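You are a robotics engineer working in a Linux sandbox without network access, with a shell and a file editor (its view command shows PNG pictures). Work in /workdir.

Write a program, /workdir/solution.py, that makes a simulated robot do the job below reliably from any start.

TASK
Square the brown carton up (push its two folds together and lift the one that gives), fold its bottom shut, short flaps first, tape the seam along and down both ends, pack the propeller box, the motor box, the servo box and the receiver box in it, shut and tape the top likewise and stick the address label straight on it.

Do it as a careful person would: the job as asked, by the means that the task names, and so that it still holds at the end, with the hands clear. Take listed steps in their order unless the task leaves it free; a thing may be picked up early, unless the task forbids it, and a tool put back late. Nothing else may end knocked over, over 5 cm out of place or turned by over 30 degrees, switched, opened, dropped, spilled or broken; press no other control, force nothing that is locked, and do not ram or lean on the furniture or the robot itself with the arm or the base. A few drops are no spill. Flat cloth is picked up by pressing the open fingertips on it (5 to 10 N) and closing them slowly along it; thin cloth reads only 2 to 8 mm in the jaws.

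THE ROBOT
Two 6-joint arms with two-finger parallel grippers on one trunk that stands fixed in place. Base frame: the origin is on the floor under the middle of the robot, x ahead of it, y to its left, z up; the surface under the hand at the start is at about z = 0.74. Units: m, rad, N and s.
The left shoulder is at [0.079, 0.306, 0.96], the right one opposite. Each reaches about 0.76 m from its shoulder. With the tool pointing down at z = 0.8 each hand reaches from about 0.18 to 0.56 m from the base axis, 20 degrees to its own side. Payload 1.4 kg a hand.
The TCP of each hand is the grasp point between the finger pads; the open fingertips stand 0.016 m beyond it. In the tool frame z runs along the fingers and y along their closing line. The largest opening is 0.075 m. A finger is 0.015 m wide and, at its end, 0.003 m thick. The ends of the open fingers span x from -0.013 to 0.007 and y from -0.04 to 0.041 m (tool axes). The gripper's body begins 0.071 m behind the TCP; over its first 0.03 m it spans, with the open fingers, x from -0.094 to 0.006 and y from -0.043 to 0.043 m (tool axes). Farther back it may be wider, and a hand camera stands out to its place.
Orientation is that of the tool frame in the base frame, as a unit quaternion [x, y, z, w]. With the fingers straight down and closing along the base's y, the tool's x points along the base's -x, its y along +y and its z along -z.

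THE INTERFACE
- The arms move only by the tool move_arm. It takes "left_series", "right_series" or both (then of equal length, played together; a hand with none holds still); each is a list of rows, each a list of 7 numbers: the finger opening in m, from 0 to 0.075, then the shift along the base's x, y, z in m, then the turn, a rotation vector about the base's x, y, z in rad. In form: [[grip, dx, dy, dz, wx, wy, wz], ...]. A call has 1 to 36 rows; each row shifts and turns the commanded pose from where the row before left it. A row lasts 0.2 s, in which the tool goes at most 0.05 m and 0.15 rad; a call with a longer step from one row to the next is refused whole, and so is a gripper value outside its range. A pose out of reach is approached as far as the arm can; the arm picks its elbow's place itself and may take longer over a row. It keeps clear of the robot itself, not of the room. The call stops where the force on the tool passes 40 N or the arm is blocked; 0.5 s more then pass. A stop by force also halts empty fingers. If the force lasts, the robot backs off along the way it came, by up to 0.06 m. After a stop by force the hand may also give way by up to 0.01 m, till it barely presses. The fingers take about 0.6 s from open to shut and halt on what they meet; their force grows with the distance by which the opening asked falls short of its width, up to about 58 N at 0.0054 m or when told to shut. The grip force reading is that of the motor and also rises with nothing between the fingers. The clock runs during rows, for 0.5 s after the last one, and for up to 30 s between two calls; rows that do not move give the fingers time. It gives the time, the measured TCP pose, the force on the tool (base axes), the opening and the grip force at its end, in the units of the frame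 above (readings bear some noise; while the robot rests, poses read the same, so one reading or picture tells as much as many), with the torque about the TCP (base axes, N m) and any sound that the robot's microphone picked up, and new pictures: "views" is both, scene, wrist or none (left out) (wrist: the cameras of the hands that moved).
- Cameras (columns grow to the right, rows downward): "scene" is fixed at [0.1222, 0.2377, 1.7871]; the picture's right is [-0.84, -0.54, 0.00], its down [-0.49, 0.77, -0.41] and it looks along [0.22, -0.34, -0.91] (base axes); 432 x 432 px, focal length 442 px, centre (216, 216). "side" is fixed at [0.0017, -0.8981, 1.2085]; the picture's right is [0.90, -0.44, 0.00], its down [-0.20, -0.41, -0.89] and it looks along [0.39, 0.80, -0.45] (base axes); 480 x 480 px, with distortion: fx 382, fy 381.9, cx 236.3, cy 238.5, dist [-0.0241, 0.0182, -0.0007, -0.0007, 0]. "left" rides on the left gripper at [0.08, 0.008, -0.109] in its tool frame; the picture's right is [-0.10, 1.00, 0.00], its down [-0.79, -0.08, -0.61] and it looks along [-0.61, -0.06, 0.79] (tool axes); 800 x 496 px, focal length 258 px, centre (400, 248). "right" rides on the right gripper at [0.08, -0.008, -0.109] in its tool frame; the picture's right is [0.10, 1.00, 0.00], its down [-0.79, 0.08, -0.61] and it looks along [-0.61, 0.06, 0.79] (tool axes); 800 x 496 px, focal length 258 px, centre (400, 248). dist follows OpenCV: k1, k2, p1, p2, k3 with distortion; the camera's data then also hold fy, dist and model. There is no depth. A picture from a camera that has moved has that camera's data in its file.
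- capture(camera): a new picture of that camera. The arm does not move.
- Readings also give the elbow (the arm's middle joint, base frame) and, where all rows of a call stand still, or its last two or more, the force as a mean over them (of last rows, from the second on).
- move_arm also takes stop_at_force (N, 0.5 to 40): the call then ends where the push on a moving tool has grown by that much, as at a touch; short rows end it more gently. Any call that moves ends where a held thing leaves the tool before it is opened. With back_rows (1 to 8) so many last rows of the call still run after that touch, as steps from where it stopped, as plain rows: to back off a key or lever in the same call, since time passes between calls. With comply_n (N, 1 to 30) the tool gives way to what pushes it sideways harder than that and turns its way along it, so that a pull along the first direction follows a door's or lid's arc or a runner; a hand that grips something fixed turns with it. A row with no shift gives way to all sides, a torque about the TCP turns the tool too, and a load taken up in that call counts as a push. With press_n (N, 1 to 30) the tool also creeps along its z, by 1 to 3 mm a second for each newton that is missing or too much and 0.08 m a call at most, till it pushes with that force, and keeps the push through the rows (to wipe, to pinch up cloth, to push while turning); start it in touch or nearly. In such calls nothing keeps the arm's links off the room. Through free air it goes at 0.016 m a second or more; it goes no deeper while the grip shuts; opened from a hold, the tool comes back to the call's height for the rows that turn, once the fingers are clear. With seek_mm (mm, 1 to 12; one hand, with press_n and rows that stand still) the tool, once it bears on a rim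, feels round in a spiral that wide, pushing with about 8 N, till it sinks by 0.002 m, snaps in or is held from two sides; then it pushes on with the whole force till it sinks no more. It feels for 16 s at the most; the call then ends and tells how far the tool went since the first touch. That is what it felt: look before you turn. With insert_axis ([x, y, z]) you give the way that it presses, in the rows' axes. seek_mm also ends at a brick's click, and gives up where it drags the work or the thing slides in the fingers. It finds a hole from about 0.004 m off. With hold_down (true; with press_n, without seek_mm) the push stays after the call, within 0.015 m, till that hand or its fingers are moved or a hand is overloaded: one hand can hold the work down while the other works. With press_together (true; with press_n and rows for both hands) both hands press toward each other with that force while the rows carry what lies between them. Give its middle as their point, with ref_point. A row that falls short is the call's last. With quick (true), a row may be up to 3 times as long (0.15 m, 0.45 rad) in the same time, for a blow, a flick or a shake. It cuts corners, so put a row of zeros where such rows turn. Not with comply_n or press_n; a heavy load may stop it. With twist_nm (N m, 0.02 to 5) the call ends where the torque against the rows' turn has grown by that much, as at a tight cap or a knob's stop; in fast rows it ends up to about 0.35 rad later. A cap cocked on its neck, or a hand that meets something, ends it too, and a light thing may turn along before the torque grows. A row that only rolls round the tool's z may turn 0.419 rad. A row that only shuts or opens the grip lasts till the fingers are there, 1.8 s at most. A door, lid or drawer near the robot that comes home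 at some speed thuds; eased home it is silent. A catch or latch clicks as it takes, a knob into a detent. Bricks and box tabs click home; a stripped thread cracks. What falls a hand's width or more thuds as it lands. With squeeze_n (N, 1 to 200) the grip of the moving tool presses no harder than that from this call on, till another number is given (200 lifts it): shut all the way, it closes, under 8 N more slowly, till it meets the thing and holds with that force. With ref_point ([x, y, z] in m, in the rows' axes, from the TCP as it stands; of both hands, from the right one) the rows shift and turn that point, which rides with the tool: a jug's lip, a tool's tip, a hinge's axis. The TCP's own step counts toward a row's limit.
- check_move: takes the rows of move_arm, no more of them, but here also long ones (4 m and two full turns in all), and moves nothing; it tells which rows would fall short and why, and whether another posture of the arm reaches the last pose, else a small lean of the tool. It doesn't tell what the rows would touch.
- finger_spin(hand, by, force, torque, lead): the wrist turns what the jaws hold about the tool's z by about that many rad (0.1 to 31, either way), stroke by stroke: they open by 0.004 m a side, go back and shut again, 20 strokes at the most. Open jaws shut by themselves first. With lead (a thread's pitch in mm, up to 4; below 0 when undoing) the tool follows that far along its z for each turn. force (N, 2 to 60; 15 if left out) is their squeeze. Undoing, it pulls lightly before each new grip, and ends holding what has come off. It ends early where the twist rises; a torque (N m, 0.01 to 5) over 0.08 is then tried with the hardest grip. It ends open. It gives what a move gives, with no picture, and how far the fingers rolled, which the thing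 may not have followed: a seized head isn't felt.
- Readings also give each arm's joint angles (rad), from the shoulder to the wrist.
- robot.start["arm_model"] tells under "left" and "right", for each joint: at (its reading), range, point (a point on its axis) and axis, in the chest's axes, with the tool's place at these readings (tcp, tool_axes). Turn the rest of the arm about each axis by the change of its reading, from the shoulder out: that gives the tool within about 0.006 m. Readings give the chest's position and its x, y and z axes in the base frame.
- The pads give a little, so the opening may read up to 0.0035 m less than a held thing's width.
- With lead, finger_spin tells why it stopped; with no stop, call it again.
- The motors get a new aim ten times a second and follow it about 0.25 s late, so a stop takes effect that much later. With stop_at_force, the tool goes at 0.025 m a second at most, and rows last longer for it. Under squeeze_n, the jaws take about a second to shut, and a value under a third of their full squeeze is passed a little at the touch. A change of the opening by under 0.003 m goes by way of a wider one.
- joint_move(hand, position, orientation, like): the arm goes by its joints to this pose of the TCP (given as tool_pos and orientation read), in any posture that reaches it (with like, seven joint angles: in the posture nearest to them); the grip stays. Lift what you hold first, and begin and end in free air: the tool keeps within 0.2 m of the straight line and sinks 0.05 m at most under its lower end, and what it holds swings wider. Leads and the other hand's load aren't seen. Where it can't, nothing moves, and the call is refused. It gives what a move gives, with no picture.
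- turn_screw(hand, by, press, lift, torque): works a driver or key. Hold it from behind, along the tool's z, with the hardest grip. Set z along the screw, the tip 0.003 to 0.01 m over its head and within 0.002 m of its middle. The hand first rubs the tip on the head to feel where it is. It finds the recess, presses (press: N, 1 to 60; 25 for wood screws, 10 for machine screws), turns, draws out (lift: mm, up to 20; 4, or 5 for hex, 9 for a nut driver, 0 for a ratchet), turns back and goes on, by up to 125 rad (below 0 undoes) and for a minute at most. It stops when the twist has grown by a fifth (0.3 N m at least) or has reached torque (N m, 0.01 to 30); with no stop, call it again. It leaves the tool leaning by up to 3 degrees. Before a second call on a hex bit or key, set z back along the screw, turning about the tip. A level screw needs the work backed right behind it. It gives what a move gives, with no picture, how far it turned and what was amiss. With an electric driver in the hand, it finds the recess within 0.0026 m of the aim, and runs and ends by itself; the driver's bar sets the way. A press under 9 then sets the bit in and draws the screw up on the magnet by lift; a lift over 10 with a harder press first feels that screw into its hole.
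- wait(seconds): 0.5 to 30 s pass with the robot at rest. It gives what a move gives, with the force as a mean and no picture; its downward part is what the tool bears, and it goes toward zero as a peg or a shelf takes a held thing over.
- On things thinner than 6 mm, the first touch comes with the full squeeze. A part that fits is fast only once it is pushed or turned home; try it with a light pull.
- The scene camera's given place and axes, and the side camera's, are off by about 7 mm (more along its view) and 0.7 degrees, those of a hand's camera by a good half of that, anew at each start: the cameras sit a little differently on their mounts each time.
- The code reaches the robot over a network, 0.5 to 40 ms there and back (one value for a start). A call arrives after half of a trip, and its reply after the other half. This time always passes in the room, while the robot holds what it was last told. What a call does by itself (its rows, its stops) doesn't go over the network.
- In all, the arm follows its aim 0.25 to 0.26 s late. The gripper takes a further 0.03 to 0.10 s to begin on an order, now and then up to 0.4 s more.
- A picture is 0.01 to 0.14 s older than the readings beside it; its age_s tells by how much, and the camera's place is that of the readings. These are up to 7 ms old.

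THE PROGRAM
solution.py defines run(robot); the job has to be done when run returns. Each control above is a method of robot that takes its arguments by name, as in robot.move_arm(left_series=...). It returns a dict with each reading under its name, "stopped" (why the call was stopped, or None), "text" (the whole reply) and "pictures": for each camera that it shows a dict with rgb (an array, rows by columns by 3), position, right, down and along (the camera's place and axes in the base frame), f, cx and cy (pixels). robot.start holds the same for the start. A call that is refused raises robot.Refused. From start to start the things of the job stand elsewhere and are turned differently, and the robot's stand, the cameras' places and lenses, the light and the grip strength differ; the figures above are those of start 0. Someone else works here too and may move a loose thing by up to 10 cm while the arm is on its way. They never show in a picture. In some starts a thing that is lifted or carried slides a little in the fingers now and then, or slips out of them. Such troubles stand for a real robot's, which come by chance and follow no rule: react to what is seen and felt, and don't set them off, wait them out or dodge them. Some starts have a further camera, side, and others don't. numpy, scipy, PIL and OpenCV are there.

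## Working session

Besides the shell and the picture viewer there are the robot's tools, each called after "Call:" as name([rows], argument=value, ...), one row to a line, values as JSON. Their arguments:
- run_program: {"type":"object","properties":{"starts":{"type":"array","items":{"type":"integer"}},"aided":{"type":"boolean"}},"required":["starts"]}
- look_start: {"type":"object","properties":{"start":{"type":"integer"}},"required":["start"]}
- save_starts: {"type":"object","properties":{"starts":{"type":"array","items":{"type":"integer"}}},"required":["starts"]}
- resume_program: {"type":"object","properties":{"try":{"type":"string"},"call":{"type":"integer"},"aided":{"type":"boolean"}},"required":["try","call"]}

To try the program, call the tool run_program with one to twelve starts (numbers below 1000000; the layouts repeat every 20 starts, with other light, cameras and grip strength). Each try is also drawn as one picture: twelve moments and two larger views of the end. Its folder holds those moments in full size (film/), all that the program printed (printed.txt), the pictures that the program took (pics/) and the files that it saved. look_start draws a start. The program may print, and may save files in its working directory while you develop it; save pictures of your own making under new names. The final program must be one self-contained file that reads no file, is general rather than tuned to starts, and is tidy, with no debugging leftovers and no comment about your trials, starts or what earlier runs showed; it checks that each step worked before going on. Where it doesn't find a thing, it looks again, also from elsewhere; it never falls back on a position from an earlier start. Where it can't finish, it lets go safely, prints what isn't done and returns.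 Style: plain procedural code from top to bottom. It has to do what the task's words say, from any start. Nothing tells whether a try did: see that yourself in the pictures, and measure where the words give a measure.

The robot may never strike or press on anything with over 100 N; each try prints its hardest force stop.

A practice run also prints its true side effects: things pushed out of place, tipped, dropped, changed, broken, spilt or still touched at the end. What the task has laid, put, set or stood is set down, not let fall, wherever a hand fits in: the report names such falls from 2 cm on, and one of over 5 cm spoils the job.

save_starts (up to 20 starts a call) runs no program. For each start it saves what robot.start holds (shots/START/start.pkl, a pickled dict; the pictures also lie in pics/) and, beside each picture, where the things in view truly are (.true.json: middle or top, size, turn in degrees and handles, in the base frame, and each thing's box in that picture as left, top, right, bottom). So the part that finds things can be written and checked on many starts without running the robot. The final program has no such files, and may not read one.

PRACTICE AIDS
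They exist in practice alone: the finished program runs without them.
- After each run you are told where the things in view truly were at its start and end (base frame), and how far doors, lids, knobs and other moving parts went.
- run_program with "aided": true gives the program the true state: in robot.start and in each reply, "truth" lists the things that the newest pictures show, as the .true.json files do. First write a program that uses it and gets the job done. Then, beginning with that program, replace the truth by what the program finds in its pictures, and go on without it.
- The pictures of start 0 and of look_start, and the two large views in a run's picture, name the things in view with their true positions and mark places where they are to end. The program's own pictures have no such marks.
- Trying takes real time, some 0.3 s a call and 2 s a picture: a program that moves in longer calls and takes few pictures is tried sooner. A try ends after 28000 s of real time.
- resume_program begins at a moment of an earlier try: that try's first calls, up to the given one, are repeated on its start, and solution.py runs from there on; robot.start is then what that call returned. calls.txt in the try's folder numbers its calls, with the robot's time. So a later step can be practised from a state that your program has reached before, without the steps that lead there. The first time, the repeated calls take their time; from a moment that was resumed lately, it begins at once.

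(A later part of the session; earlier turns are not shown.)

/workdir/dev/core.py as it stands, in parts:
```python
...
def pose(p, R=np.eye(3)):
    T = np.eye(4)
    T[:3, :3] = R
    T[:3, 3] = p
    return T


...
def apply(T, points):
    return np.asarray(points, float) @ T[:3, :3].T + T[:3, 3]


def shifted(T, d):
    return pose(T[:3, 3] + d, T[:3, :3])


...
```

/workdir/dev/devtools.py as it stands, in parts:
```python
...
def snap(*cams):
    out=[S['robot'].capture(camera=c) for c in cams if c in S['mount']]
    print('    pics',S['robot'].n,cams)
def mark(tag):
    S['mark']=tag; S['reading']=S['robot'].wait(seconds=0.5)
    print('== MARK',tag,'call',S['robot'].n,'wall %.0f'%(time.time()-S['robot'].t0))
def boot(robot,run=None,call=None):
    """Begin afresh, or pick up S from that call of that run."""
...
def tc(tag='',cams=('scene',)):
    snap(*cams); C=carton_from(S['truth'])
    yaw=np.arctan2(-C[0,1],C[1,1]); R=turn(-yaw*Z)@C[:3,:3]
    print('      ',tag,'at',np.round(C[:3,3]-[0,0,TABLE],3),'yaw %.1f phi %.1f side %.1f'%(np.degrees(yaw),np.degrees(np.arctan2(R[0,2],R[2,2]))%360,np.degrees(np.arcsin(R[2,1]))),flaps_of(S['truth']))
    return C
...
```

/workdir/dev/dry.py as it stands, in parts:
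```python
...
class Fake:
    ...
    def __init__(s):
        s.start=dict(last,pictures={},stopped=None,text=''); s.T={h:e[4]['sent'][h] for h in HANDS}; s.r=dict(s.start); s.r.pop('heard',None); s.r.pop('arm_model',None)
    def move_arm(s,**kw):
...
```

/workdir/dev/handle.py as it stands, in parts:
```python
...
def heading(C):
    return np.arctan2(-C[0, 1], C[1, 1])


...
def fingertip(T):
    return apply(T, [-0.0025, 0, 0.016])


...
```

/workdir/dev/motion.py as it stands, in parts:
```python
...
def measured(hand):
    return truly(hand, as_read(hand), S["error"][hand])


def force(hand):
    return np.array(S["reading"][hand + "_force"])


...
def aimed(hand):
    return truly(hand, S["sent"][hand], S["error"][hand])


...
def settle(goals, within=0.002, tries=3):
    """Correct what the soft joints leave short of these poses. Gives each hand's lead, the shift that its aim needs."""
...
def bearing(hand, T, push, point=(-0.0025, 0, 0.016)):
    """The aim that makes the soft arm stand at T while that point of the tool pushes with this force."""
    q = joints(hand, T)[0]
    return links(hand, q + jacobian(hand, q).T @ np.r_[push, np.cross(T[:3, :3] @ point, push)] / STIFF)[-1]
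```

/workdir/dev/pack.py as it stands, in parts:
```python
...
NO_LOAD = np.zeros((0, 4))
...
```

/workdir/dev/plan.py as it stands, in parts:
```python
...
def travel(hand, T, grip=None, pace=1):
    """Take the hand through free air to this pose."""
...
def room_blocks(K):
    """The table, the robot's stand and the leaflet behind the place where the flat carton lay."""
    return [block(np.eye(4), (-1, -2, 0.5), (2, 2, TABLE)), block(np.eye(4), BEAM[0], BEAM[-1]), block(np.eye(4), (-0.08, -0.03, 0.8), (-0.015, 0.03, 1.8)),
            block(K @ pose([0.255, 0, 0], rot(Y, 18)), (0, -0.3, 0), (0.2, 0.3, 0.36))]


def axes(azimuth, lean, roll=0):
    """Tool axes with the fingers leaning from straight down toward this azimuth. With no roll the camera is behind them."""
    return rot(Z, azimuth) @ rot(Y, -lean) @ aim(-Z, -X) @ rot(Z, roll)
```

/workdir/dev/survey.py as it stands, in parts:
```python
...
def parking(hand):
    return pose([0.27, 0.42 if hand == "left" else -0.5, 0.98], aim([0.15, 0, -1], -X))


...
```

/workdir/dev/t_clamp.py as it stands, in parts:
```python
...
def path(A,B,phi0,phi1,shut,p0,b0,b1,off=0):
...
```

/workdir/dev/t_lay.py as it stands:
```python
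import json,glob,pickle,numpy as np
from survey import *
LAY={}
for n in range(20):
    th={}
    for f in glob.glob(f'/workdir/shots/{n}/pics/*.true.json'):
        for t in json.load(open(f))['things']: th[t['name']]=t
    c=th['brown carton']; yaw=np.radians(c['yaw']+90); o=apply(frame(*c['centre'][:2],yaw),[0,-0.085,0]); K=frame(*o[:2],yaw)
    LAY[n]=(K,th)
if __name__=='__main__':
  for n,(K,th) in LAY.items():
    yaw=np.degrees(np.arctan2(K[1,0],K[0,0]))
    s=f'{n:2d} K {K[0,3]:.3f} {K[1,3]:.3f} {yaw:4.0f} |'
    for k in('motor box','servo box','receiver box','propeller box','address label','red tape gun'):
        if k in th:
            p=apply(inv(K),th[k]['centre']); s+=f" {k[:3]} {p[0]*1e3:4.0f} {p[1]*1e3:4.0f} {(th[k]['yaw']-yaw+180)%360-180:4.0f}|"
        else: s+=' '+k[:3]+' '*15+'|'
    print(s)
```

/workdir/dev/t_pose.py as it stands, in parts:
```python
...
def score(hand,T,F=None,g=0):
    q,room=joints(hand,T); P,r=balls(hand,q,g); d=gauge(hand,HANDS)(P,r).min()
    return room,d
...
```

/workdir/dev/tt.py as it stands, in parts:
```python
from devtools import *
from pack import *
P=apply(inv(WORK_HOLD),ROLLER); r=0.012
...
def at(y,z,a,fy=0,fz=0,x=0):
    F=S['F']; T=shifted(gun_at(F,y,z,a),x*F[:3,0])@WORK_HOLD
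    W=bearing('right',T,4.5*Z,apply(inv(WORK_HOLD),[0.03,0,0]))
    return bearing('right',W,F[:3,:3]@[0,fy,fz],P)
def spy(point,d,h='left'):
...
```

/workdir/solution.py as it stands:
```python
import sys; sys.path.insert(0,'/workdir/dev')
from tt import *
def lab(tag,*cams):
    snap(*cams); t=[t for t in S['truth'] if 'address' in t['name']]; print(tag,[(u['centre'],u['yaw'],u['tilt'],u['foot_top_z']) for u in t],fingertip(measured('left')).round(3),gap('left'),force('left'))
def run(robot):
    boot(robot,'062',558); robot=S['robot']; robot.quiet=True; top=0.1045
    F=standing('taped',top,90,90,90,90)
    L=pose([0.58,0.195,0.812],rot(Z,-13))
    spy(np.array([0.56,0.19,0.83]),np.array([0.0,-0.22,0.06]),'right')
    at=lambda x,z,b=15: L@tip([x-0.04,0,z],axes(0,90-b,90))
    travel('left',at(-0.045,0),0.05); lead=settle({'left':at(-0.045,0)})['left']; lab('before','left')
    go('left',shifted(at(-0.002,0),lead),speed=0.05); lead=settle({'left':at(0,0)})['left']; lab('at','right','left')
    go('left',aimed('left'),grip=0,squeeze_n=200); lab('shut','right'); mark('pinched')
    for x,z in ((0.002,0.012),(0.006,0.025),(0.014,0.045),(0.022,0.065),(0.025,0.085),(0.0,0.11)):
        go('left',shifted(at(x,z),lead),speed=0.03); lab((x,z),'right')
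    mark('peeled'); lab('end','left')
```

Call:
resume_program(try="062_start2", call=558, aided=true)

```text
start 2: the program crashed; ended at 923 s after 2 calls; force stops 0; side effects: none; picture: runs/064_start2/film.png
truly, at the start (base frame, m): brown carton middle [0.401, -0.038, 0.742], turned -103.0 degrees; propeller box middle [0.577, -0.165, 0.757], turned -105.0 degrees; brown carton inside top [0.357, -0.029, 0.828], turned -103.0 degrees; motor box middle [0.305, 0.18, 0.76], turned 82.0 degrees; servo box middle [0.456, 0.267, 0.758], turned -66.0 degrees; receiver box middle [0.465, 0.155, 0.753], turned 115.0 degrees; address label middle [0.581, 0.193, 0.815], turned -103.0 degrees; brown carton back bottom flap middle [0.272, -0.184, 0.752], turned to 0.0 degrees (shut 90.0, open 0.0); brown carton back wall middle [0.364, -0.204, 0.752], turned to 178.0 degrees (shut 90.0, open 0.0); brown carton front bottom flap middle [0.309, -0.018, 0.742], turned to 0.0 degrees (shut 90.0, open 0.0); brown carton right bottom flap middle [0.268, -0.219, 0.745], turned to -0.0 degrees (shut 90.0, open 0.0); brown carton left bottom flap middle [0.321, 0.016, 0.749], turned to 0.0 degrees (shut 90.0, open 0.0); brown carton right wall middle [0.356, -0.239, 0.745], turned to 2.0 degrees (shut 90.0, open 0.0); brown carton left wall middle [0.409, -0.004, 0.749], turned to 2.0 degrees (shut 90.0, open 0.0); brown carton back top flap middle [0.455, -0.225, 0.752], turned to 0.0 degrees (shut 90.0, open 0.0); brown carton front top flap middle [0.493, -0.059, 0.742], turned to 0.0 degrees (shut 90.0, open 0.0)
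truly, at the end (base frame, m): brown carton middle [0.451, -0.14, 0.792], turned -67.0 degrees; address label middle [0.581, 0.193, 0.815], turned -103.0 degrees; label feeder middle [0.607, 0.187, 0.777], turned -103.0 degrees; brown carton left wall middle [0.325, -0.065, 0.792], turned to 87.8 degrees (shut 90.0, open 0.0); brown carton left top flap middle [0.343, -0.104, 0.839], turned to 90.0 degrees (shut 90.0, open 0.0); brown carton front top flap middle [0.411, -0.157, 0.843], turned to 90.3 degrees (shut 90.0, open 0.0); brown carton front bottom flap middle [0.411, -0.157, 0.742], turned to 90.0 degrees (shut 90.0, open 0.0); carton leaflet middle [0.747, -0.203, 0.873], turned -103.0 degrees; brown carton back top flap middle [0.333, -0.197, 0.843], turned to 90.2 degrees (shut 90.0, open 0.0); brown carton right top flap middle [0.401, -0.25, 0.839], turned to 90.0 degrees (shut 90.0, open 0.0); brown carton back wall middle [0.293, -0.214, 0.792], turned to 92.2 degrees (shut 90.0, open 0.0); brown carton right wall middle [0.419, -0.289, 0.792], turned to 87.8 degrees (shut 90.0, open 0.0)
truly, parts that move: brown carton back bottom flap turns from 90 (shut) to 0 (open) degrees: 0 at the start, 0 to 0 on the way, 0 at the end; brown carton back wall turns from 90 (shut) to 0 (open) degrees: 178 at the start, 92.2 to 178 on the way, 92.2 at the end; brown carton front bottom flap turns from 90 (shut) to 0 (open) degrees: 0 at the start, 0 to 90 on the way, 90 at the end; brown carton right bottom flap turns from 90 (shut) to 0 (open) degrees: -0 at the start, -0 to -0 on the way, -0 at the end; brown carton left bottom flap turns from 90 (shut) to 0 (open) degrees: 0 at the start, 0 to 0 on the way, 0 at the end; brown carton right wall turns from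 90 (shut) to 0 (open) degrees: 2 at the start, 2 to 87.8 on the way, 87.8 at the end; brown carton left wall turns from 90 (shut) to 0 (open) degrees: 2 at the start, 2 to 87.8 on the way, 87.8 at the end; brown carton back top flap turns from 90 (shut) to 0 (open) degrees: 0 at the start, 0 to 90.2 on the way, 90.2 at the end
Traceback (most recent call last):
  File "solution.py", line 11, in run
    travel('left',at(-0.045,0),0.05); lead=settle({'left':at(-0.045,0)})['left']; lab('before','left')
    ~~~~~~^^^^^^^^^^^^^^^^^^^^^^^^^^
  File "/workdir/dev/plan.py", line 94, in travel
    raise Trouble(f"the {hand} hand finds no free way")
motion.Trouble: the left hand finds no free way
```

```bash
cd /workdir; dev/L; python3 dev/mont.py L 4 400 $(ls runs/064*/p*_[lr]*.png | sed 's/.*\/\(p[0-9]*_[a-z]*\).png/\1:230,150,570,490/')
```

```text
resumed; off by [array([-0.1, -0.1,  0. ]), array([-0.7,  0.1, -0.6])]
       taped at [ 0.372 -0.177  0.052] yaw 23.9 phi 0.0 side 0.2 BT=90 BW=92 FB=90 FT=90 LT=90 RT=90 RW=88
spy 0.4240925040174283
(1600, 20)ls: cannot access 'runs/064*/p*_[lr]*.png': No such file or directory
```

View /workdir/tmp/m.png

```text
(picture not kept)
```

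```bash
cd /workdir; python3 - <<'E'
s=open('solution.py').read()
sp="    spy(np.array([0.56,0.19,0.83]),np.array([0.0,-0.22,0.06]),'right')\n"
s=s.replace(sp,"").replace("    go('left',shifted(at(-0.002,0)","    spy(np.array([0.57,0.19,0.83]),np.array([0.0,-0.25,0.07]),'right')\n    go('left',shifted(at(-0.002,0)")
open('solution.py','w').write(s)
s=open('dev/dry.py').read()
s=s.replace("s.r.pop('heard',None);","s.r.pop('heard',None); [s.r.pop(k) for k in list(s.r) if 'reach' in k];")
open('dev/dry.py','w').write(s)
E
python3 dev/dry.py 062 558
```

```text
resumed; off by [array([0., 0., 0.]), array([0., 0., 0.])]
    pics 559 ('scene',)
       taped at [ 0.371 -0.177  0.052] yaw 23.9 phi 0.1 side 0.0 BT=90 BW=92 FT=90 LT=90 RT=90 RW=88

Traceback (most recent call last):
  File "/workdir/dev/dry.py", line 42, in <module>
    runpy.run_path('/workdir/solution.py')['run'](Fake()); print('dry run ok, t =',S['reading']['t'],file=out)
    ~~~~~~~~~~~~~~~~~~~~~~~~~~~~~~~~~~~~~~~~~~~~~^^^^^^^^
  File "/workdir/solution.py", line 10, in run
    travel('left',at(-0.045,0),0.05); lead=settle({'left':at(-0.045,0)})['left']; lab('before','left')
    ~~~~~~^^^^^^^^^^^^^^^^^^^^^^^^^^
  File "/workdir/dev/plan.py", line 94, in travel
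    raise Trouble(f"the {hand} hand finds no free way")
motion.Trouble: the left hand finds no free way
```

```bash
cd /workdir/dev; cat > t_lab.py <<'E'
from t_pose import *
from t_lay import LAY
for n,(K,th) in LAY.items():
    l=th.get('address label')
    if not l: print(n,'-'); continue
    L=pose(l['centre'],rot(Z,l['yaw']+90)); S['world']={'room':room_blocks(K)}
    out=f"{n} {l['centre'][:2]} {l['yaw']+90:4.0f} "
    for b in (10,15,20,25,30):
        best=[]
        for roll in (90,-90):
            r=np.array([score('left',L@tip([x-0.04,0,z],axes(0,90-b,roll)),g=0.05) for x,z in ((-0.04,0),(0,0),(0,0.1))]).min(0); best.append(r)
        out+=f" | {b}: "+' '.join(f'{r[0]:.2f}/{r[1]*1e3:.0f}' for r in best)
    print(out)
E
python3 t_lab.py
```

```text
0 [0.531, 0.043]  -13  | 10: -0.02/21 -0.22/28 | 15: 0.17/29 -0.03/35 | 20: 0.37/44 0.17/44 | 25: 0.57/45 0.33/45 | 30: 0.70/47 0.31/47
1 [0.531, 0.243]  -13  | 10: -0.57/-3 -0.44/16 | 15: -0.37/6 -0.23/24 | 20: -0.14/23 -0.01/40 | 25: 0.11/43 0.23/45 | 30: 0.26/47 0.34/47
2 [0.581, 0.193]  -13  | 10: -0.25/39 -0.23/39 | 15: -0.07/41 -0.04/41 | 20: 0.13/44 0.15/44 | 25: 0.34/45 0.36/45 | 30: 0.52/47 0.53/47
3 [0.668, 0.096]    9  | 10: 0.53/39 0.29/39 | 15: 0.72/41 0.28/41 | 20: 0.78/44 0.22/44 | 25: 0.82/45 0.17/45 | 30: 0.87/47 0.12/47
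4 [0.549, 0.084]  -26  | 10: -0.24/34 -0.21/39 | 15: -0.06/41 -0.03/41 | 20: 0.14/44 0.17/44 | 25: 0.34/45 0.37/45 | 30: 0.52/47 0.55/47
5 [0.551, 0.176]  -30  | 10: -0.36/33 -0.12/39 | 15: -0.16/40 0.08/41 | 20: 0.06/44 0.29/44 | 25: 0.28/45 0.50/45 | 30: 0.30/47 0.58/47
6 [0.643, 0.128]   -2  | 10: 0.20/39 0.05/39 | 15: 0.37/41 0.22/41 | 20: 0.55/44 0.38/44 | 25: 0.70/45 0.35/45 | 30: 0.73/47 0.33/47
7 [0.531, 0.143]  -13  | 10: -0.34/8 -0.44/17 | 15: -0.14/16 -0.25/24 | 20: 0.07/32 -0.03/39 | 25: 0.29/45 0.20/45 | 30: 0.42/47 0.35/47
8 [0.544, 0.153]   19  | 10: 0.40/39 0.05/32 | 15: 0.46/41 0.08/41 | 20: 0.52/44 -0.01/44 | 25: 0.58/45 -0.09/45 | 30: 0.65/47 -0.15/47
9 [0.531, 0.093]  -13  | 10: -0.18/15 -0.35/22 | 15: 0.01/23 -0.16/29 | 20: 0.22/38 0.05/43 | 25: 0.42/45 0.27/45 | 30: 0.55/47 0.39/47
10 [0.629, 0.135]  -40  | 10: 0.08/39 0.31/39 | 15: 0.26/41 0.50/41 | 20: 0.26/44 0.69/44 | 25: 0.21/45 0.83/45 | 30: 0.17/47 0.88/47
11 [0.514, 0.22]  -31  | 10: -0.52/-2 -0.15/39 | 15: -0.30/8 0.09/41 | 20: -0.05/26 0.32/44 | 25: 0.21/45 0.46/45 | 30: 0.18/47 0.49/47
12 [0.618, 0.109]   10  | 10: 0.41/39 0.15/39 | 15: 0.61/41 0.25/41 | 20: 0.72/44 0.18/44 | 25: 0.76/45 0.13/45 | 30: 0.82/47 0.08/47
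13 [0.597, 0.176]  -23  | 10: -0.18/39 -0.05/39 | 15: -0.00/41 0.13/41 | 20: 0.19/44 0.32/44 | 25: 0.39/45 0.51/45 | 30: 0.40/47 0.69/47
14 [0.594, -0.021]   -9  | 10: 0.37/39 0.17/39 | 15: 0.54/41 0.34/41 | 20: 0.72/44 0.29/44 | 25: 0.79/45 0.25/45 | 30: 0.84/47 0.21/47
15 [0.647, 0.23]   -5  | 10: 0.01/39 -0.01/39 | 15: 0.18/41 0.16/41 | 20: 0.35/44 0.33/44 | 25: 0.53/43 0.51/43 | 30: 0.57/41 0.52/41
16 [0.519, 0.094]  -17  | 10: -0.28/3 -0.41/15 | 15: -0.09/12 -0.22/23 | 20: 0.12/28 -0.00/38 | 25: 0.33/45 0.22/45 | 30: 0.46/47 0.38/47
17 [0.581, 0.093]  -13  | 10: -0.04/39 -0.14/39 | 15: 0.14/41 0.03/41 | 20: 0.33/44 0.22/44 | 25: 0.52/45 0.41/45 | 30: 0.66/47 0.42/47
18 [0.535, 0.111]  -40  | 10: -0.31/38 -0.05/39 | 15: -0.11/41 0.15/41 | 20: 0.11/44 0.36/44 | 25: 0.28/45 0.57/45 | 30: 0.25/47 0.64/47
19 [0.581, 0.093]  -13  | 10: -0.04/39 -0.14/39 | 15: 0.14/41 0.03/41 | 20: 0.33/44 0.22/44 | 25: 0.52/45 0.41/45 | 30: 0.66/47 0.42/47
```

```bash
cd /workdir; sed -i 's/b=15/b=25/' solution.py; python3 dev/dry.py 062 558
```

```text
   tight go run <module> {'left label feeder': '(0.007, 0)'}
   tight go run <module> {'left label feeder': '(0.008, 0)'}
dry run ok, t = 938.1
```

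Call:
resume_program(try="062_start2", call=558, aided=true)

```text
start 2: the program ran to its end; ended at 944 s after 28 calls; force stops 0; side effects: parcel label is still touched; picture: runs/065_start2/film.png
truly, at the start (base frame, m): brown carton middle [0.401, -0.038, 0.742], turned -103.0 degrees; propeller box middle [0.577, -0.165, 0.757], turned -105.0 degrees; brown carton inside top [0.357, -0.029, 0.828], turned -103.0 degrees; motor box middle [0.305, 0.18, 0.76], turned 82.0 degrees; servo box middle [0.456, 0.267, 0.758], turned -66.0 degrees; receiver box middle [0.465, 0.155, 0.753], turned 115.0 degrees; address label middle [0.581, 0.193, 0.815], turned -103.0 degrees; brown carton back bottom flap middle [0.272, -0.184, 0.752], turned to 0.0 degrees (shut 90.0, open 0.0); brown carton back wall middle [0.364, -0.204, 0.752], turned to 178.0 degrees (shut 90.0, open 0.0); brown carton front bottom flap middle [0.309, -0.018, 0.742], turned to 0.0 degrees (shut 90.0, open 0.0); brown carton right bottom flap middle [0.268, -0.219, 0.745], turned to -0.0 degrees (shut 90.0, open 0.0); brown carton left bottom flap middle [0.321, 0.016, 0.749], turned to 0.0 degrees (shut 90.0, open 0.0); brown carton right wall middle [0.356, -0.239, 0.745], turned to 2.0 degrees (shut 90.0, open 0.0); brown carton left wall middle [0.409, -0.004, 0.749], turned to 2.0 degrees (shut 90.0, open 0.0); brown carton back top flap middle [0.455, -0.225, 0.752], turned to 0.0 degrees (shut 90.0, open 0.0); brown carton front top flap middle [0.493, -0.059, 0.742], turned to 0.0 degrees (shut 90.0, open 0.0)
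truly, at the end (base frame, m): brown carton middle [0.451, -0.14, 0.792], turned -67.0 degrees; address label middle [0.572, 0.194, 0.898], turned -102.0 degrees; label feeder middle [0.607, 0.187, 0.777], turned -103.0 degrees; brown carton left wall middle [0.325, -0.065, 0.792], turned to 87.8 degrees (shut 90.0, open 0.0); brown carton front top flap middle [0.411, -0.157, 0.843], turned to 90.3 degrees (shut 90.0, open 0.0); brown carton left top flap middle [0.343, -0.104, 0.839], turned to 90.0 degrees (shut 90.0, open 0.0); brown carton front bottom flap middle [0.411, -0.157, 0.742], turned to 90.0 degrees (shut 90.0, open 0.0); brown carton back top flap middle [0.333, -0.197, 0.843], turned to 90.2 degrees (shut 90.0, open 0.0); carton leaflet middle [0.747, -0.203, 0.873], turned -103.0 degrees; brown carton right top flap middle [0.401, -0.25, 0.839], turned to 90.0 degrees (shut 90.0, open 0.0); brown carton back wall middle [0.293, -0.214, 0.792], turned to 92.2 degrees (shut 90.0, open 0.0); brown carton right wall middle [0.419, -0.289, 0.792], turned to 87.8 degrees (shut 90.0, open 0.0)
truly, parts that move: brown carton back bottom flap turns from 90 (shut) to 0 (open) degrees: 0 at the start, 0 to 0 on the way, 0 at the end; brown carton back wall turns from 90 (shut) to 0 (open) degrees: 178 at the start, 92.2 to 178 on the way, 92.2 at the end; brown carton front bottom flap turns from 90 (shut) to 0 (open) degrees: 0 at the start, 0 to 90 on the way, 90 at the end; brown carton right bottom flap turns from 90 (shut) to 0 (open) degrees: -0 at the start, -0 to -0 on the way, -0 at the end; brown carton left bottom flap turns from 90 (shut) to 0 (open) degrees: 0 at the start, 0 to 0 on the way, 0 at the end; brown carton right wall turns from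 90 (shut) to 0 (open) degrees: 2 at the start, 2 to 87.8 on the way, 87.8 at the end; brown carton left wall turns from 90 (shut) to 0 (open) degrees: 2 at the start, 2 to 87.8 on the way, 87.8 at the end; brown carton back top flap turns from 90 (shut) to 0 (open) degrees: 0 at the start, 0 to 90.2 on the way, 90.2 at the end
```

```bash
cd /workdir; dev/L; python3 dev/mont.py L 4 400 $(ls runs/065*/p*_[lr]*.png | sed 's/.*\/\(p[0-9]*_[a-z]*\).png/\1:230,150,570,490/')
```

```text
resumed; off by [array([-0.1, -0.1,  0. ]), array([-0.7,  0.1, -0.6])]
       taped at [ 0.372 -0.177  0.052] yaw 23.9 phi 0.0 side 0.2 BT=90 BW=92 FB=90 FT=90 LT=90 RT=90 RW=88
before [([0.581, 0.193, 0.815], -103.0, 0, [0.814, 0.816])] [0.498 0.214 0.813] 0.0502 [ 0.1 -0.6  2.6]
spy 0.44999999999999996
at [([0.581, 0.193, 0.815], -103.0, 0, [0.814, 0.816])] [0.541 0.204 0.813] 0.0502 [-0.9  0.7  2.3]
shut [([0.584, 0.191, 0.823], -103.0, 0, [0.815, 0.83])] [0.544 0.204 0.819] 0.0 [-2.8  0.3  4.6]
== MARK pinched call 572 wall 16
(0.002, 0.012) [([0.583, 0.192, 0.825], -102.0, 5, [0.815, 0.834])] [0.543 0.203 0.824] 0.0 [ 0.  -0.1 -3.5]
(0.006, 0.025) [([0.585, 0.191, 0.831], -102.0, 16, [0.815, 0.846])] [0.547 0.204 0.837] 0.0 [-0.4  0.5 -3.2]
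(0.014, 0.045) [([0.59, 0.189, 0.84], -102.0, 28, [0.815, 0.866])] [0.555 0.201 0.856] 0.0 [-0.7  0.4 -2.4]
(0.022, 0.065) [([0.593, 0.188, 0.854], -102.0, 37, [0.822, 0.886])] [0.563 0.2   0.877] 0.0 [-0.9 -0.8 -1.8]
(0.025, 0.085) [([0.595, 0.187, 0.873], -102.0, 38, [0.84, 0.905])] [0.565 0.199 0.896] 0.0 [ 0.1 -0.9 -2.7]
(0.0, 0.11) [([0.573, 0.194, 0.899], -102.0, 38, [0.866, 0.931])] [0.543 0.204 0.922] 0.0 [ 1.9 -0.9 -2.3]
== MARK peeled call 585 wall 32
end [([0.572, 0.194, 0.898], -102.0, 38, [0.865, 0.931])] [0.543 0.204 0.922] 0.0 [ 2.7 -0.3 -1.7]
(1600, 1200)
```

View /workdir/tmp/m.png

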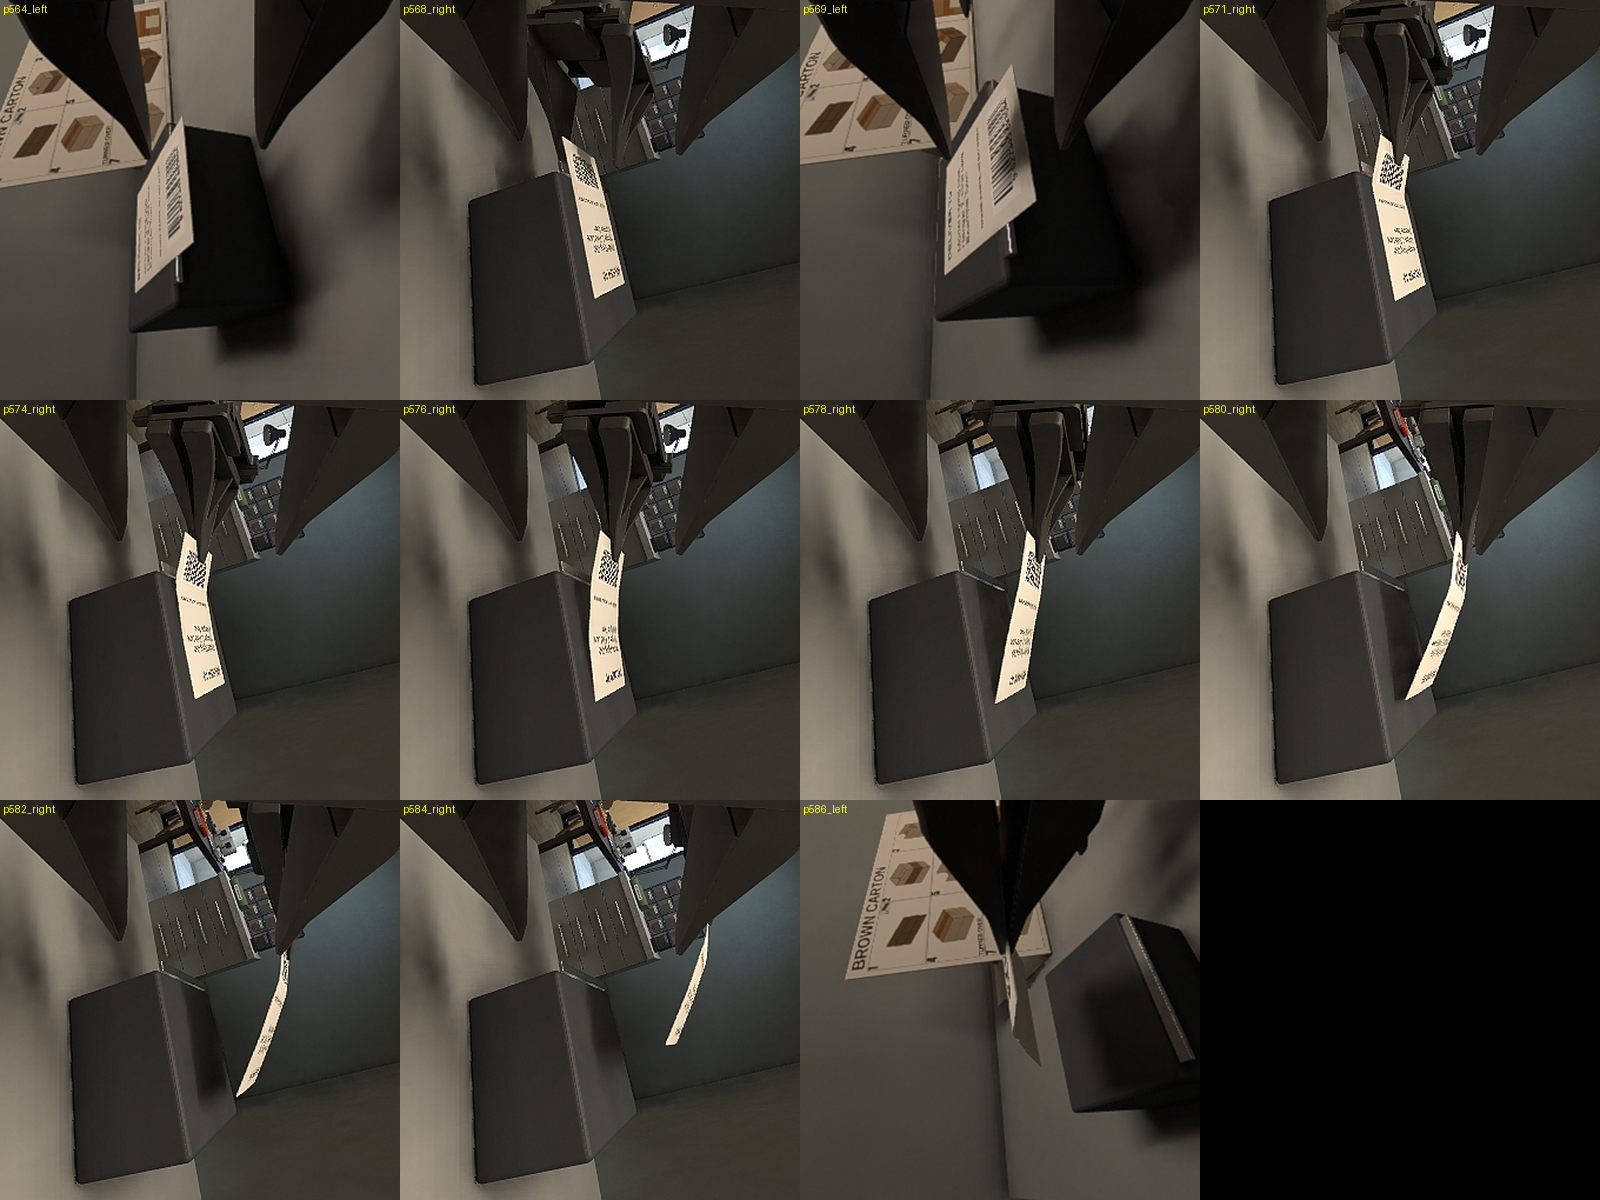

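```bash
cd /workdir; cat > dev/label.py <<'E'
from pack import *

LABEL = (0.114, 0.076)


def tab_pose(L, roll, x, z):
    """The left fingertips on the tab of a label at L, whose x runs away from the tab, or shifted by x and z from there."""
    return L @ tip([x - 0.04, 0, z], axes(0, 65, roll))


def dab_pose(L, x, height, push=0):
    return bearing("right", L @ tip([x, 0, 0.003 + height], axes(150, 20)), -push * Z)


def dab(L, *places):
    for x in places:
        go("right", dab_pose(L, x, 0.015), dab_pose(L, x, 0, 2), dab_pose(L, x, 0, 12), dab_pose(L, x, 0, 12), dab_pose(L, x, 0, 12), speed=0.06)
        DBG[0]("dab", x)
        go("right", dab_pose(L, x, 0.015), speed=0.06)
E
sed -i 's/^from pack import \*/from label import */' dev/tt.py
cat > solution.py <<'E'
import sys; sys.path.insert(0,'/workdir/dev')
from tt import *
def run(robot):
    boot(robot,'065',585); robot=S['robot']; robot.quiet=True; top=0.1045
    F=S['F']; L=F@pose([0.0435,0,top+BOARD],rot(Z,-90))
    def lab(tag,*cams):
        snap(*cams); t=[t for t in S['truth'] if 'address' in t['name']]
        print(tag,[((apply(inv(L),u['centre'])*1e3).round(),round(u['yaw']+90-np.degrees(heading(L))),u['tilt'],u['foot_top_z']) for u in t],(apply(inv(L),fingertip(measured('left')))*1e3).round(),gap('left'),force('left'),force('right'),S['reading'].get('heard'))
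    DBG[0]=lambda *a: lab(a,'side')
    travel('right',parking('right'))
    S['load']['left']=np.array([[0,0,z,0.04] for z in (0.04,0.08)])
    at=lambda x,z: tab_pose(L,90,x,z)
    travel('left',at(0.02,0.075),pace=0.7); lead=settle({'left':at(0.02,0.075)})['left']; lab('above','side','left')
    for x,z in ((0.02,0.055),(0.01,0.04),(0.003,0.022),(0,0.01)):
        go('left',shifted(at(x,z),lead),speed=0.03); lead=settle({'left':at(x,z)})['left']; lab((x,z),'side')
    S['load']['left']=NO_LOAD
    travel('right',dab_pose(L,0.043,0.03),0); dab(L,0.043,0.014)
    go('right',dab_pose(L,0.014,0,2),dab_pose(L,0.014,0,12),speed=0.06); mark('held')
    go('left',shifted(at(0,0.016),lead),aimed('left'),grip=0.014); lab('open','side','left')
    go('left',shifted(at(-0.02,0.018),lead),speed=0.03); lab('back','side','left')
    go('left',shifted(at(-0.06,0.04),lead),speed=0.05); lab('away','side','left')
    travel('left',parking('left'))
    go('right',dab_pose(L,0.014,0.015),speed=0.06); dab(L,-0.014,-0.043)
    travel('right',parking('right')); lab('end','side','scene'); tc(); mark('labelled')
E
python3 dev/dry.py 065 585
```

```text
dry run ok, t = 985.7
```

```bash
cd /workdir; cat solution.py; wc -l dev/*.py; cat dev/label.py
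```

```text
import sys; sys.path.insert(0,'/workdir/dev')
from tt import *
def run(robot):
    boot(robot,'065',585); robot=S['robot']; robot.quiet=True; top=0.1045
    F=S['F']; L=F@pose([0.0435,0,top+BOARD],rot(Z,-90))
    def lab(tag,*cams):
        snap(*cams); t=[t for t in S['truth'] if 'address' in t['name']]
        print(tag,[((apply(inv(L),u['centre'])*1e3).round(),round(u['yaw']+90-np.degrees(heading(L))),u['tilt'],u['foot_top_z']) for u in t],(apply(inv(L),fingertip(measured('left')))*1e3).round(),gap('left'),force('left'),force('right'),S['reading'].get('heard'))
    DBG[0]=lambda *a: lab(a,'side')
    travel('right',parking('right'))
    S['load']['left']=np.array([[0,0,z,0.04] for z in (0.04,0.08)])
    at=lambda x,z: tab_pose(L,90,x,z)
    travel('left',at(0.02,0.075),pace=0.7); lead=settle({'left':at(0.02,0.075)})['left']; lab('above','side','left')
    for x,z in ((0.02,0.055),(0.01,0.04),(0.003,0.022),(0,0.01)):
        go('left',shifted(at(x,z),lead),speed=0.03); lead=settle({'left':at(x,z)})['left']; lab((x,z),'side')
    S['load']['left']=NO_LOAD
    travel('right',dab_pose(L,0.043,0.03),0); dab(L,0.043,0.014)
    go('right',dab_pose(L,0.014,0,2),dab_pose(L,0.014,0,12),speed=0.06); mark('held')
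    go('left',shifted(at(0,0.016),lead),aimed('left'),grip=0.014); lab('open','side','left')
    go('left',shifted(at(-0.02,0.018),lead),speed=0.03); lab('back','side','left')
    go('left',shifted(at(-0.06,0.04),lead),speed=0.05); lab('away','side','left')
    travel('left',parking('left'))
    go('right',dab_pose(L,0.014,0.015),speed=0.06); dab(L,-0.014,-0.043)
    travel('right',parking('right')); lab('end','side','scene'); tc(); mark('labelled')
    52 dev/body.py
    32 dev/cam.py
    39 dev/clear.py
   108 dev/core.py
    47 dev/data.py
   104 dev/devtools.py
    44 dev/dry.py
   118 dev/fit.py
   115 dev/flaps.py
    97 dev/handle.py
    19 dev/label.py
    25 dev/mont.py
   132 dev/motion.py
     8 dev/off.py
   121 dev/pack.py
   118 dev/plan.py
    11 dev/rd.py
    25 dev/rect.py
   210 dev/survey.py
    11 dev/t_box.py
    41 dev/t_cal.py
    30 dev/t_cal3.py
    12 dev/t_cal4.py
    28 dev/t_cal5.py
     7 dev/t_cal6.py
    31 dev/t_clamp.py
    13 dev/t_flap.py
    11 dev/t_flat.py
    34 dev/t_fric.py
    22 dev/t_gun.py
    14 dev/t_gun2.py
    13 dev/t_gun3.py
    34 dev/t_hold.py
    13 dev/t_lab.py
    18 dev/t_lay.py
    14 dev/t_log.py
    22 dev/t_long.py
    13 dev/t_pack.py
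    13 dev/t_piv.py
    24 dev/t_pose.py
    29 dev/t_pose2.py
    21 dev/t_pose3.py
    14 dev/t_pose4.py
    20 dev/t_prop.py
    23 dev/t_short.py
    14 dev/t_top.py
    27 dev/t_tum.py
    21 dev/t_tum2.py
    11 dev/t_vp.py
   130 dev/tape.py
    39 dev/tt.py
  2192 total
from pack import *

LABEL = (0.114, 0.076)


def tab_pose(L, roll, x, z):
    """The left fingertips on the tab of a label at L, whose x runs away from the tab, or shifted by x and z from there."""
    return L @ tip([x - 0.04, 0, z], axes(0, 65, roll))


def dab_pose(L, x, height, push=0):
    return bearing("right", L @ tip([x, 0, 0.003 + height], axes(150, 20)), -push * Z)


def dab(L, *places):
    for x in places:
        go("right", dab_pose(L, x, 0.015), dab_pose(L, x, 0, 2), dab_pose(L, x, 0, 12), dab_pose(L, x, 0, 12), dab_pose(L, x, 0, 12), speed=0.06)
        DBG[0]("dab", x)
        go("right", dab_pose(L, x, 0.015), speed=0.06)
```

Call:
resume_program(try="065_start2", call=585, aided=true)

```text
start 2: the program ran to its end; ended at 994 s after 46 calls; force stops 0; side effects: none; picture: runs/066_start2/film.png
truly, at the start (base frame, m): brown carton middle [0.401, -0.038, 0.742], turned -103.0 degrees; propeller box middle [0.577, -0.165, 0.757], turned -105.0 degrees; brown carton inside top [0.357, -0.029, 0.828], turned -103.0 degrees; motor box middle [0.305, 0.18, 0.76], turned 82.0 degrees; servo box middle [0.456, 0.267, 0.758], turned -66.0 degrees; receiver box middle [0.465, 0.155, 0.753], turned 115.0 degrees; address label middle [0.581, 0.193, 0.815], turned -103.0 degrees; brown carton back bottom flap middle [0.272, -0.184, 0.752], turned to 0.0 degrees (shut 90.0, open 0.0); brown carton back wall middle [0.364, -0.204, 0.752], turned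 to 178.0 degrees (shut 90.0, open 0.0); brown carton front bottom flap middle [0.309, -0.018, 0.742], turned to 0.0 degrees (shut 90.0, open 0.0); brown carton right bottom flap middle [0.268, -0.219, 0.745], turned to -0.0 degrees (shut 90.0, open 0.0); brown carton left bottom flap middle [0.321, 0.016, 0.749], turned to 0.0 degrees (shut 90.0, open 0.0); brown carton right wall middle [0.356, -0.239, 0.745], turned to 2.0 degrees (shut 90.0, open 0.0); brown carton left wall middle [0.409, -0.004, 0.749], turned to 2.0 degrees (shut 90.0, open 0.0); brown carton back top flap middle [0.455, -0.225, 0.752], turned to 0.0 degrees (shut 90.0, open 0.0); brown carton front top flap middle [0.493, -0.059, 0.742], turned to 0.0 degrees (shut 90.0, open 0.0)
truly, at the end (base frame, m): brown carton middle [0.451, -0.14, 0.792], turned -67.0 degrees; propeller box middle [0.4, -0.137, 0.764], turned 114.0 degrees; address label middle [0.405, -0.159, 0.845], turned -156.0 degrees; red tape gun middle [0.386, -0.446, 0.769], turned 20.0 degrees; brown carton right top flap middle [0.401, -0.25, 0.839], turned to 89.9 degrees (shut 90.0, open 0.0); brown carton right wall middle [0.419, -0.289, 0.792], turned to 87.8 degrees (shut 90.0, open 0.0); brown carton back top flap middle [0.333, -0.197, 0.843], turned to 90.0 degrees (shut 90.0, open 0.0); brown carton back wall middle [0.293, -0.214, 0.792], turned to 92.2 degrees (shut 90.0, open 0.0); brown carton front top flap middle [0.411, -0.157, 0.843], turned to 90.2 degrees (shut 90.0, open 0.0); folded t-shirt middle [0.063, -0.777, 0.769], turned 169.0 degrees; folded t-shirt middle [0.072, -0.782, 0.749], turned 166.0 degrees; washing basket middle [0.444, -0.802, 0.775], turned 167.0 degrees; brown carton left top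 flap middle [0.343, -0.104, 0.839], turned to 89.9 degrees (shut 90.0, open 0.0)
truly, parts that move: brown carton back bottom flap turns from 90 (shut) to 0 (open) degrees: 0 at the start, 0 to 0 on the way, 0 at the end; brown carton back wall turns from 90 (shut) to 0 (open) degrees: 178 at the start, 92.2 to 178 on the way, 92.2 at the end; brown carton front bottom flap turns from 90 (shut) to 0 (open) degrees: 0 at the start, 0 to 90 on the way, 90 at the end; brown carton right bottom flap turns from 90 (shut) to 0 (open) degrees: -0 at the start, -0 to -0 on the way, -0 at the end; brown carton left bottom flap turns from 90 (shut) to 0 (open) degrees: 0 at the start, 0 to 89.7 on the way, 89.7 at the end; brown carton right wall turns from 90 (shut) to 0 (open) degrees: 2 at the start, 2 to 87.8 on the way, 87.8 at the end; brown carton left wall turns from 90 (shut) to 0 (open) degrees: 2 at the start, 2 to 87.8 on the way, 87.8 at the end; brown carton back top flap turns from 90 (shut) to 0 (open) degrees: 0 at the start, 0 to 90.2 on the way, 90 at the end
```

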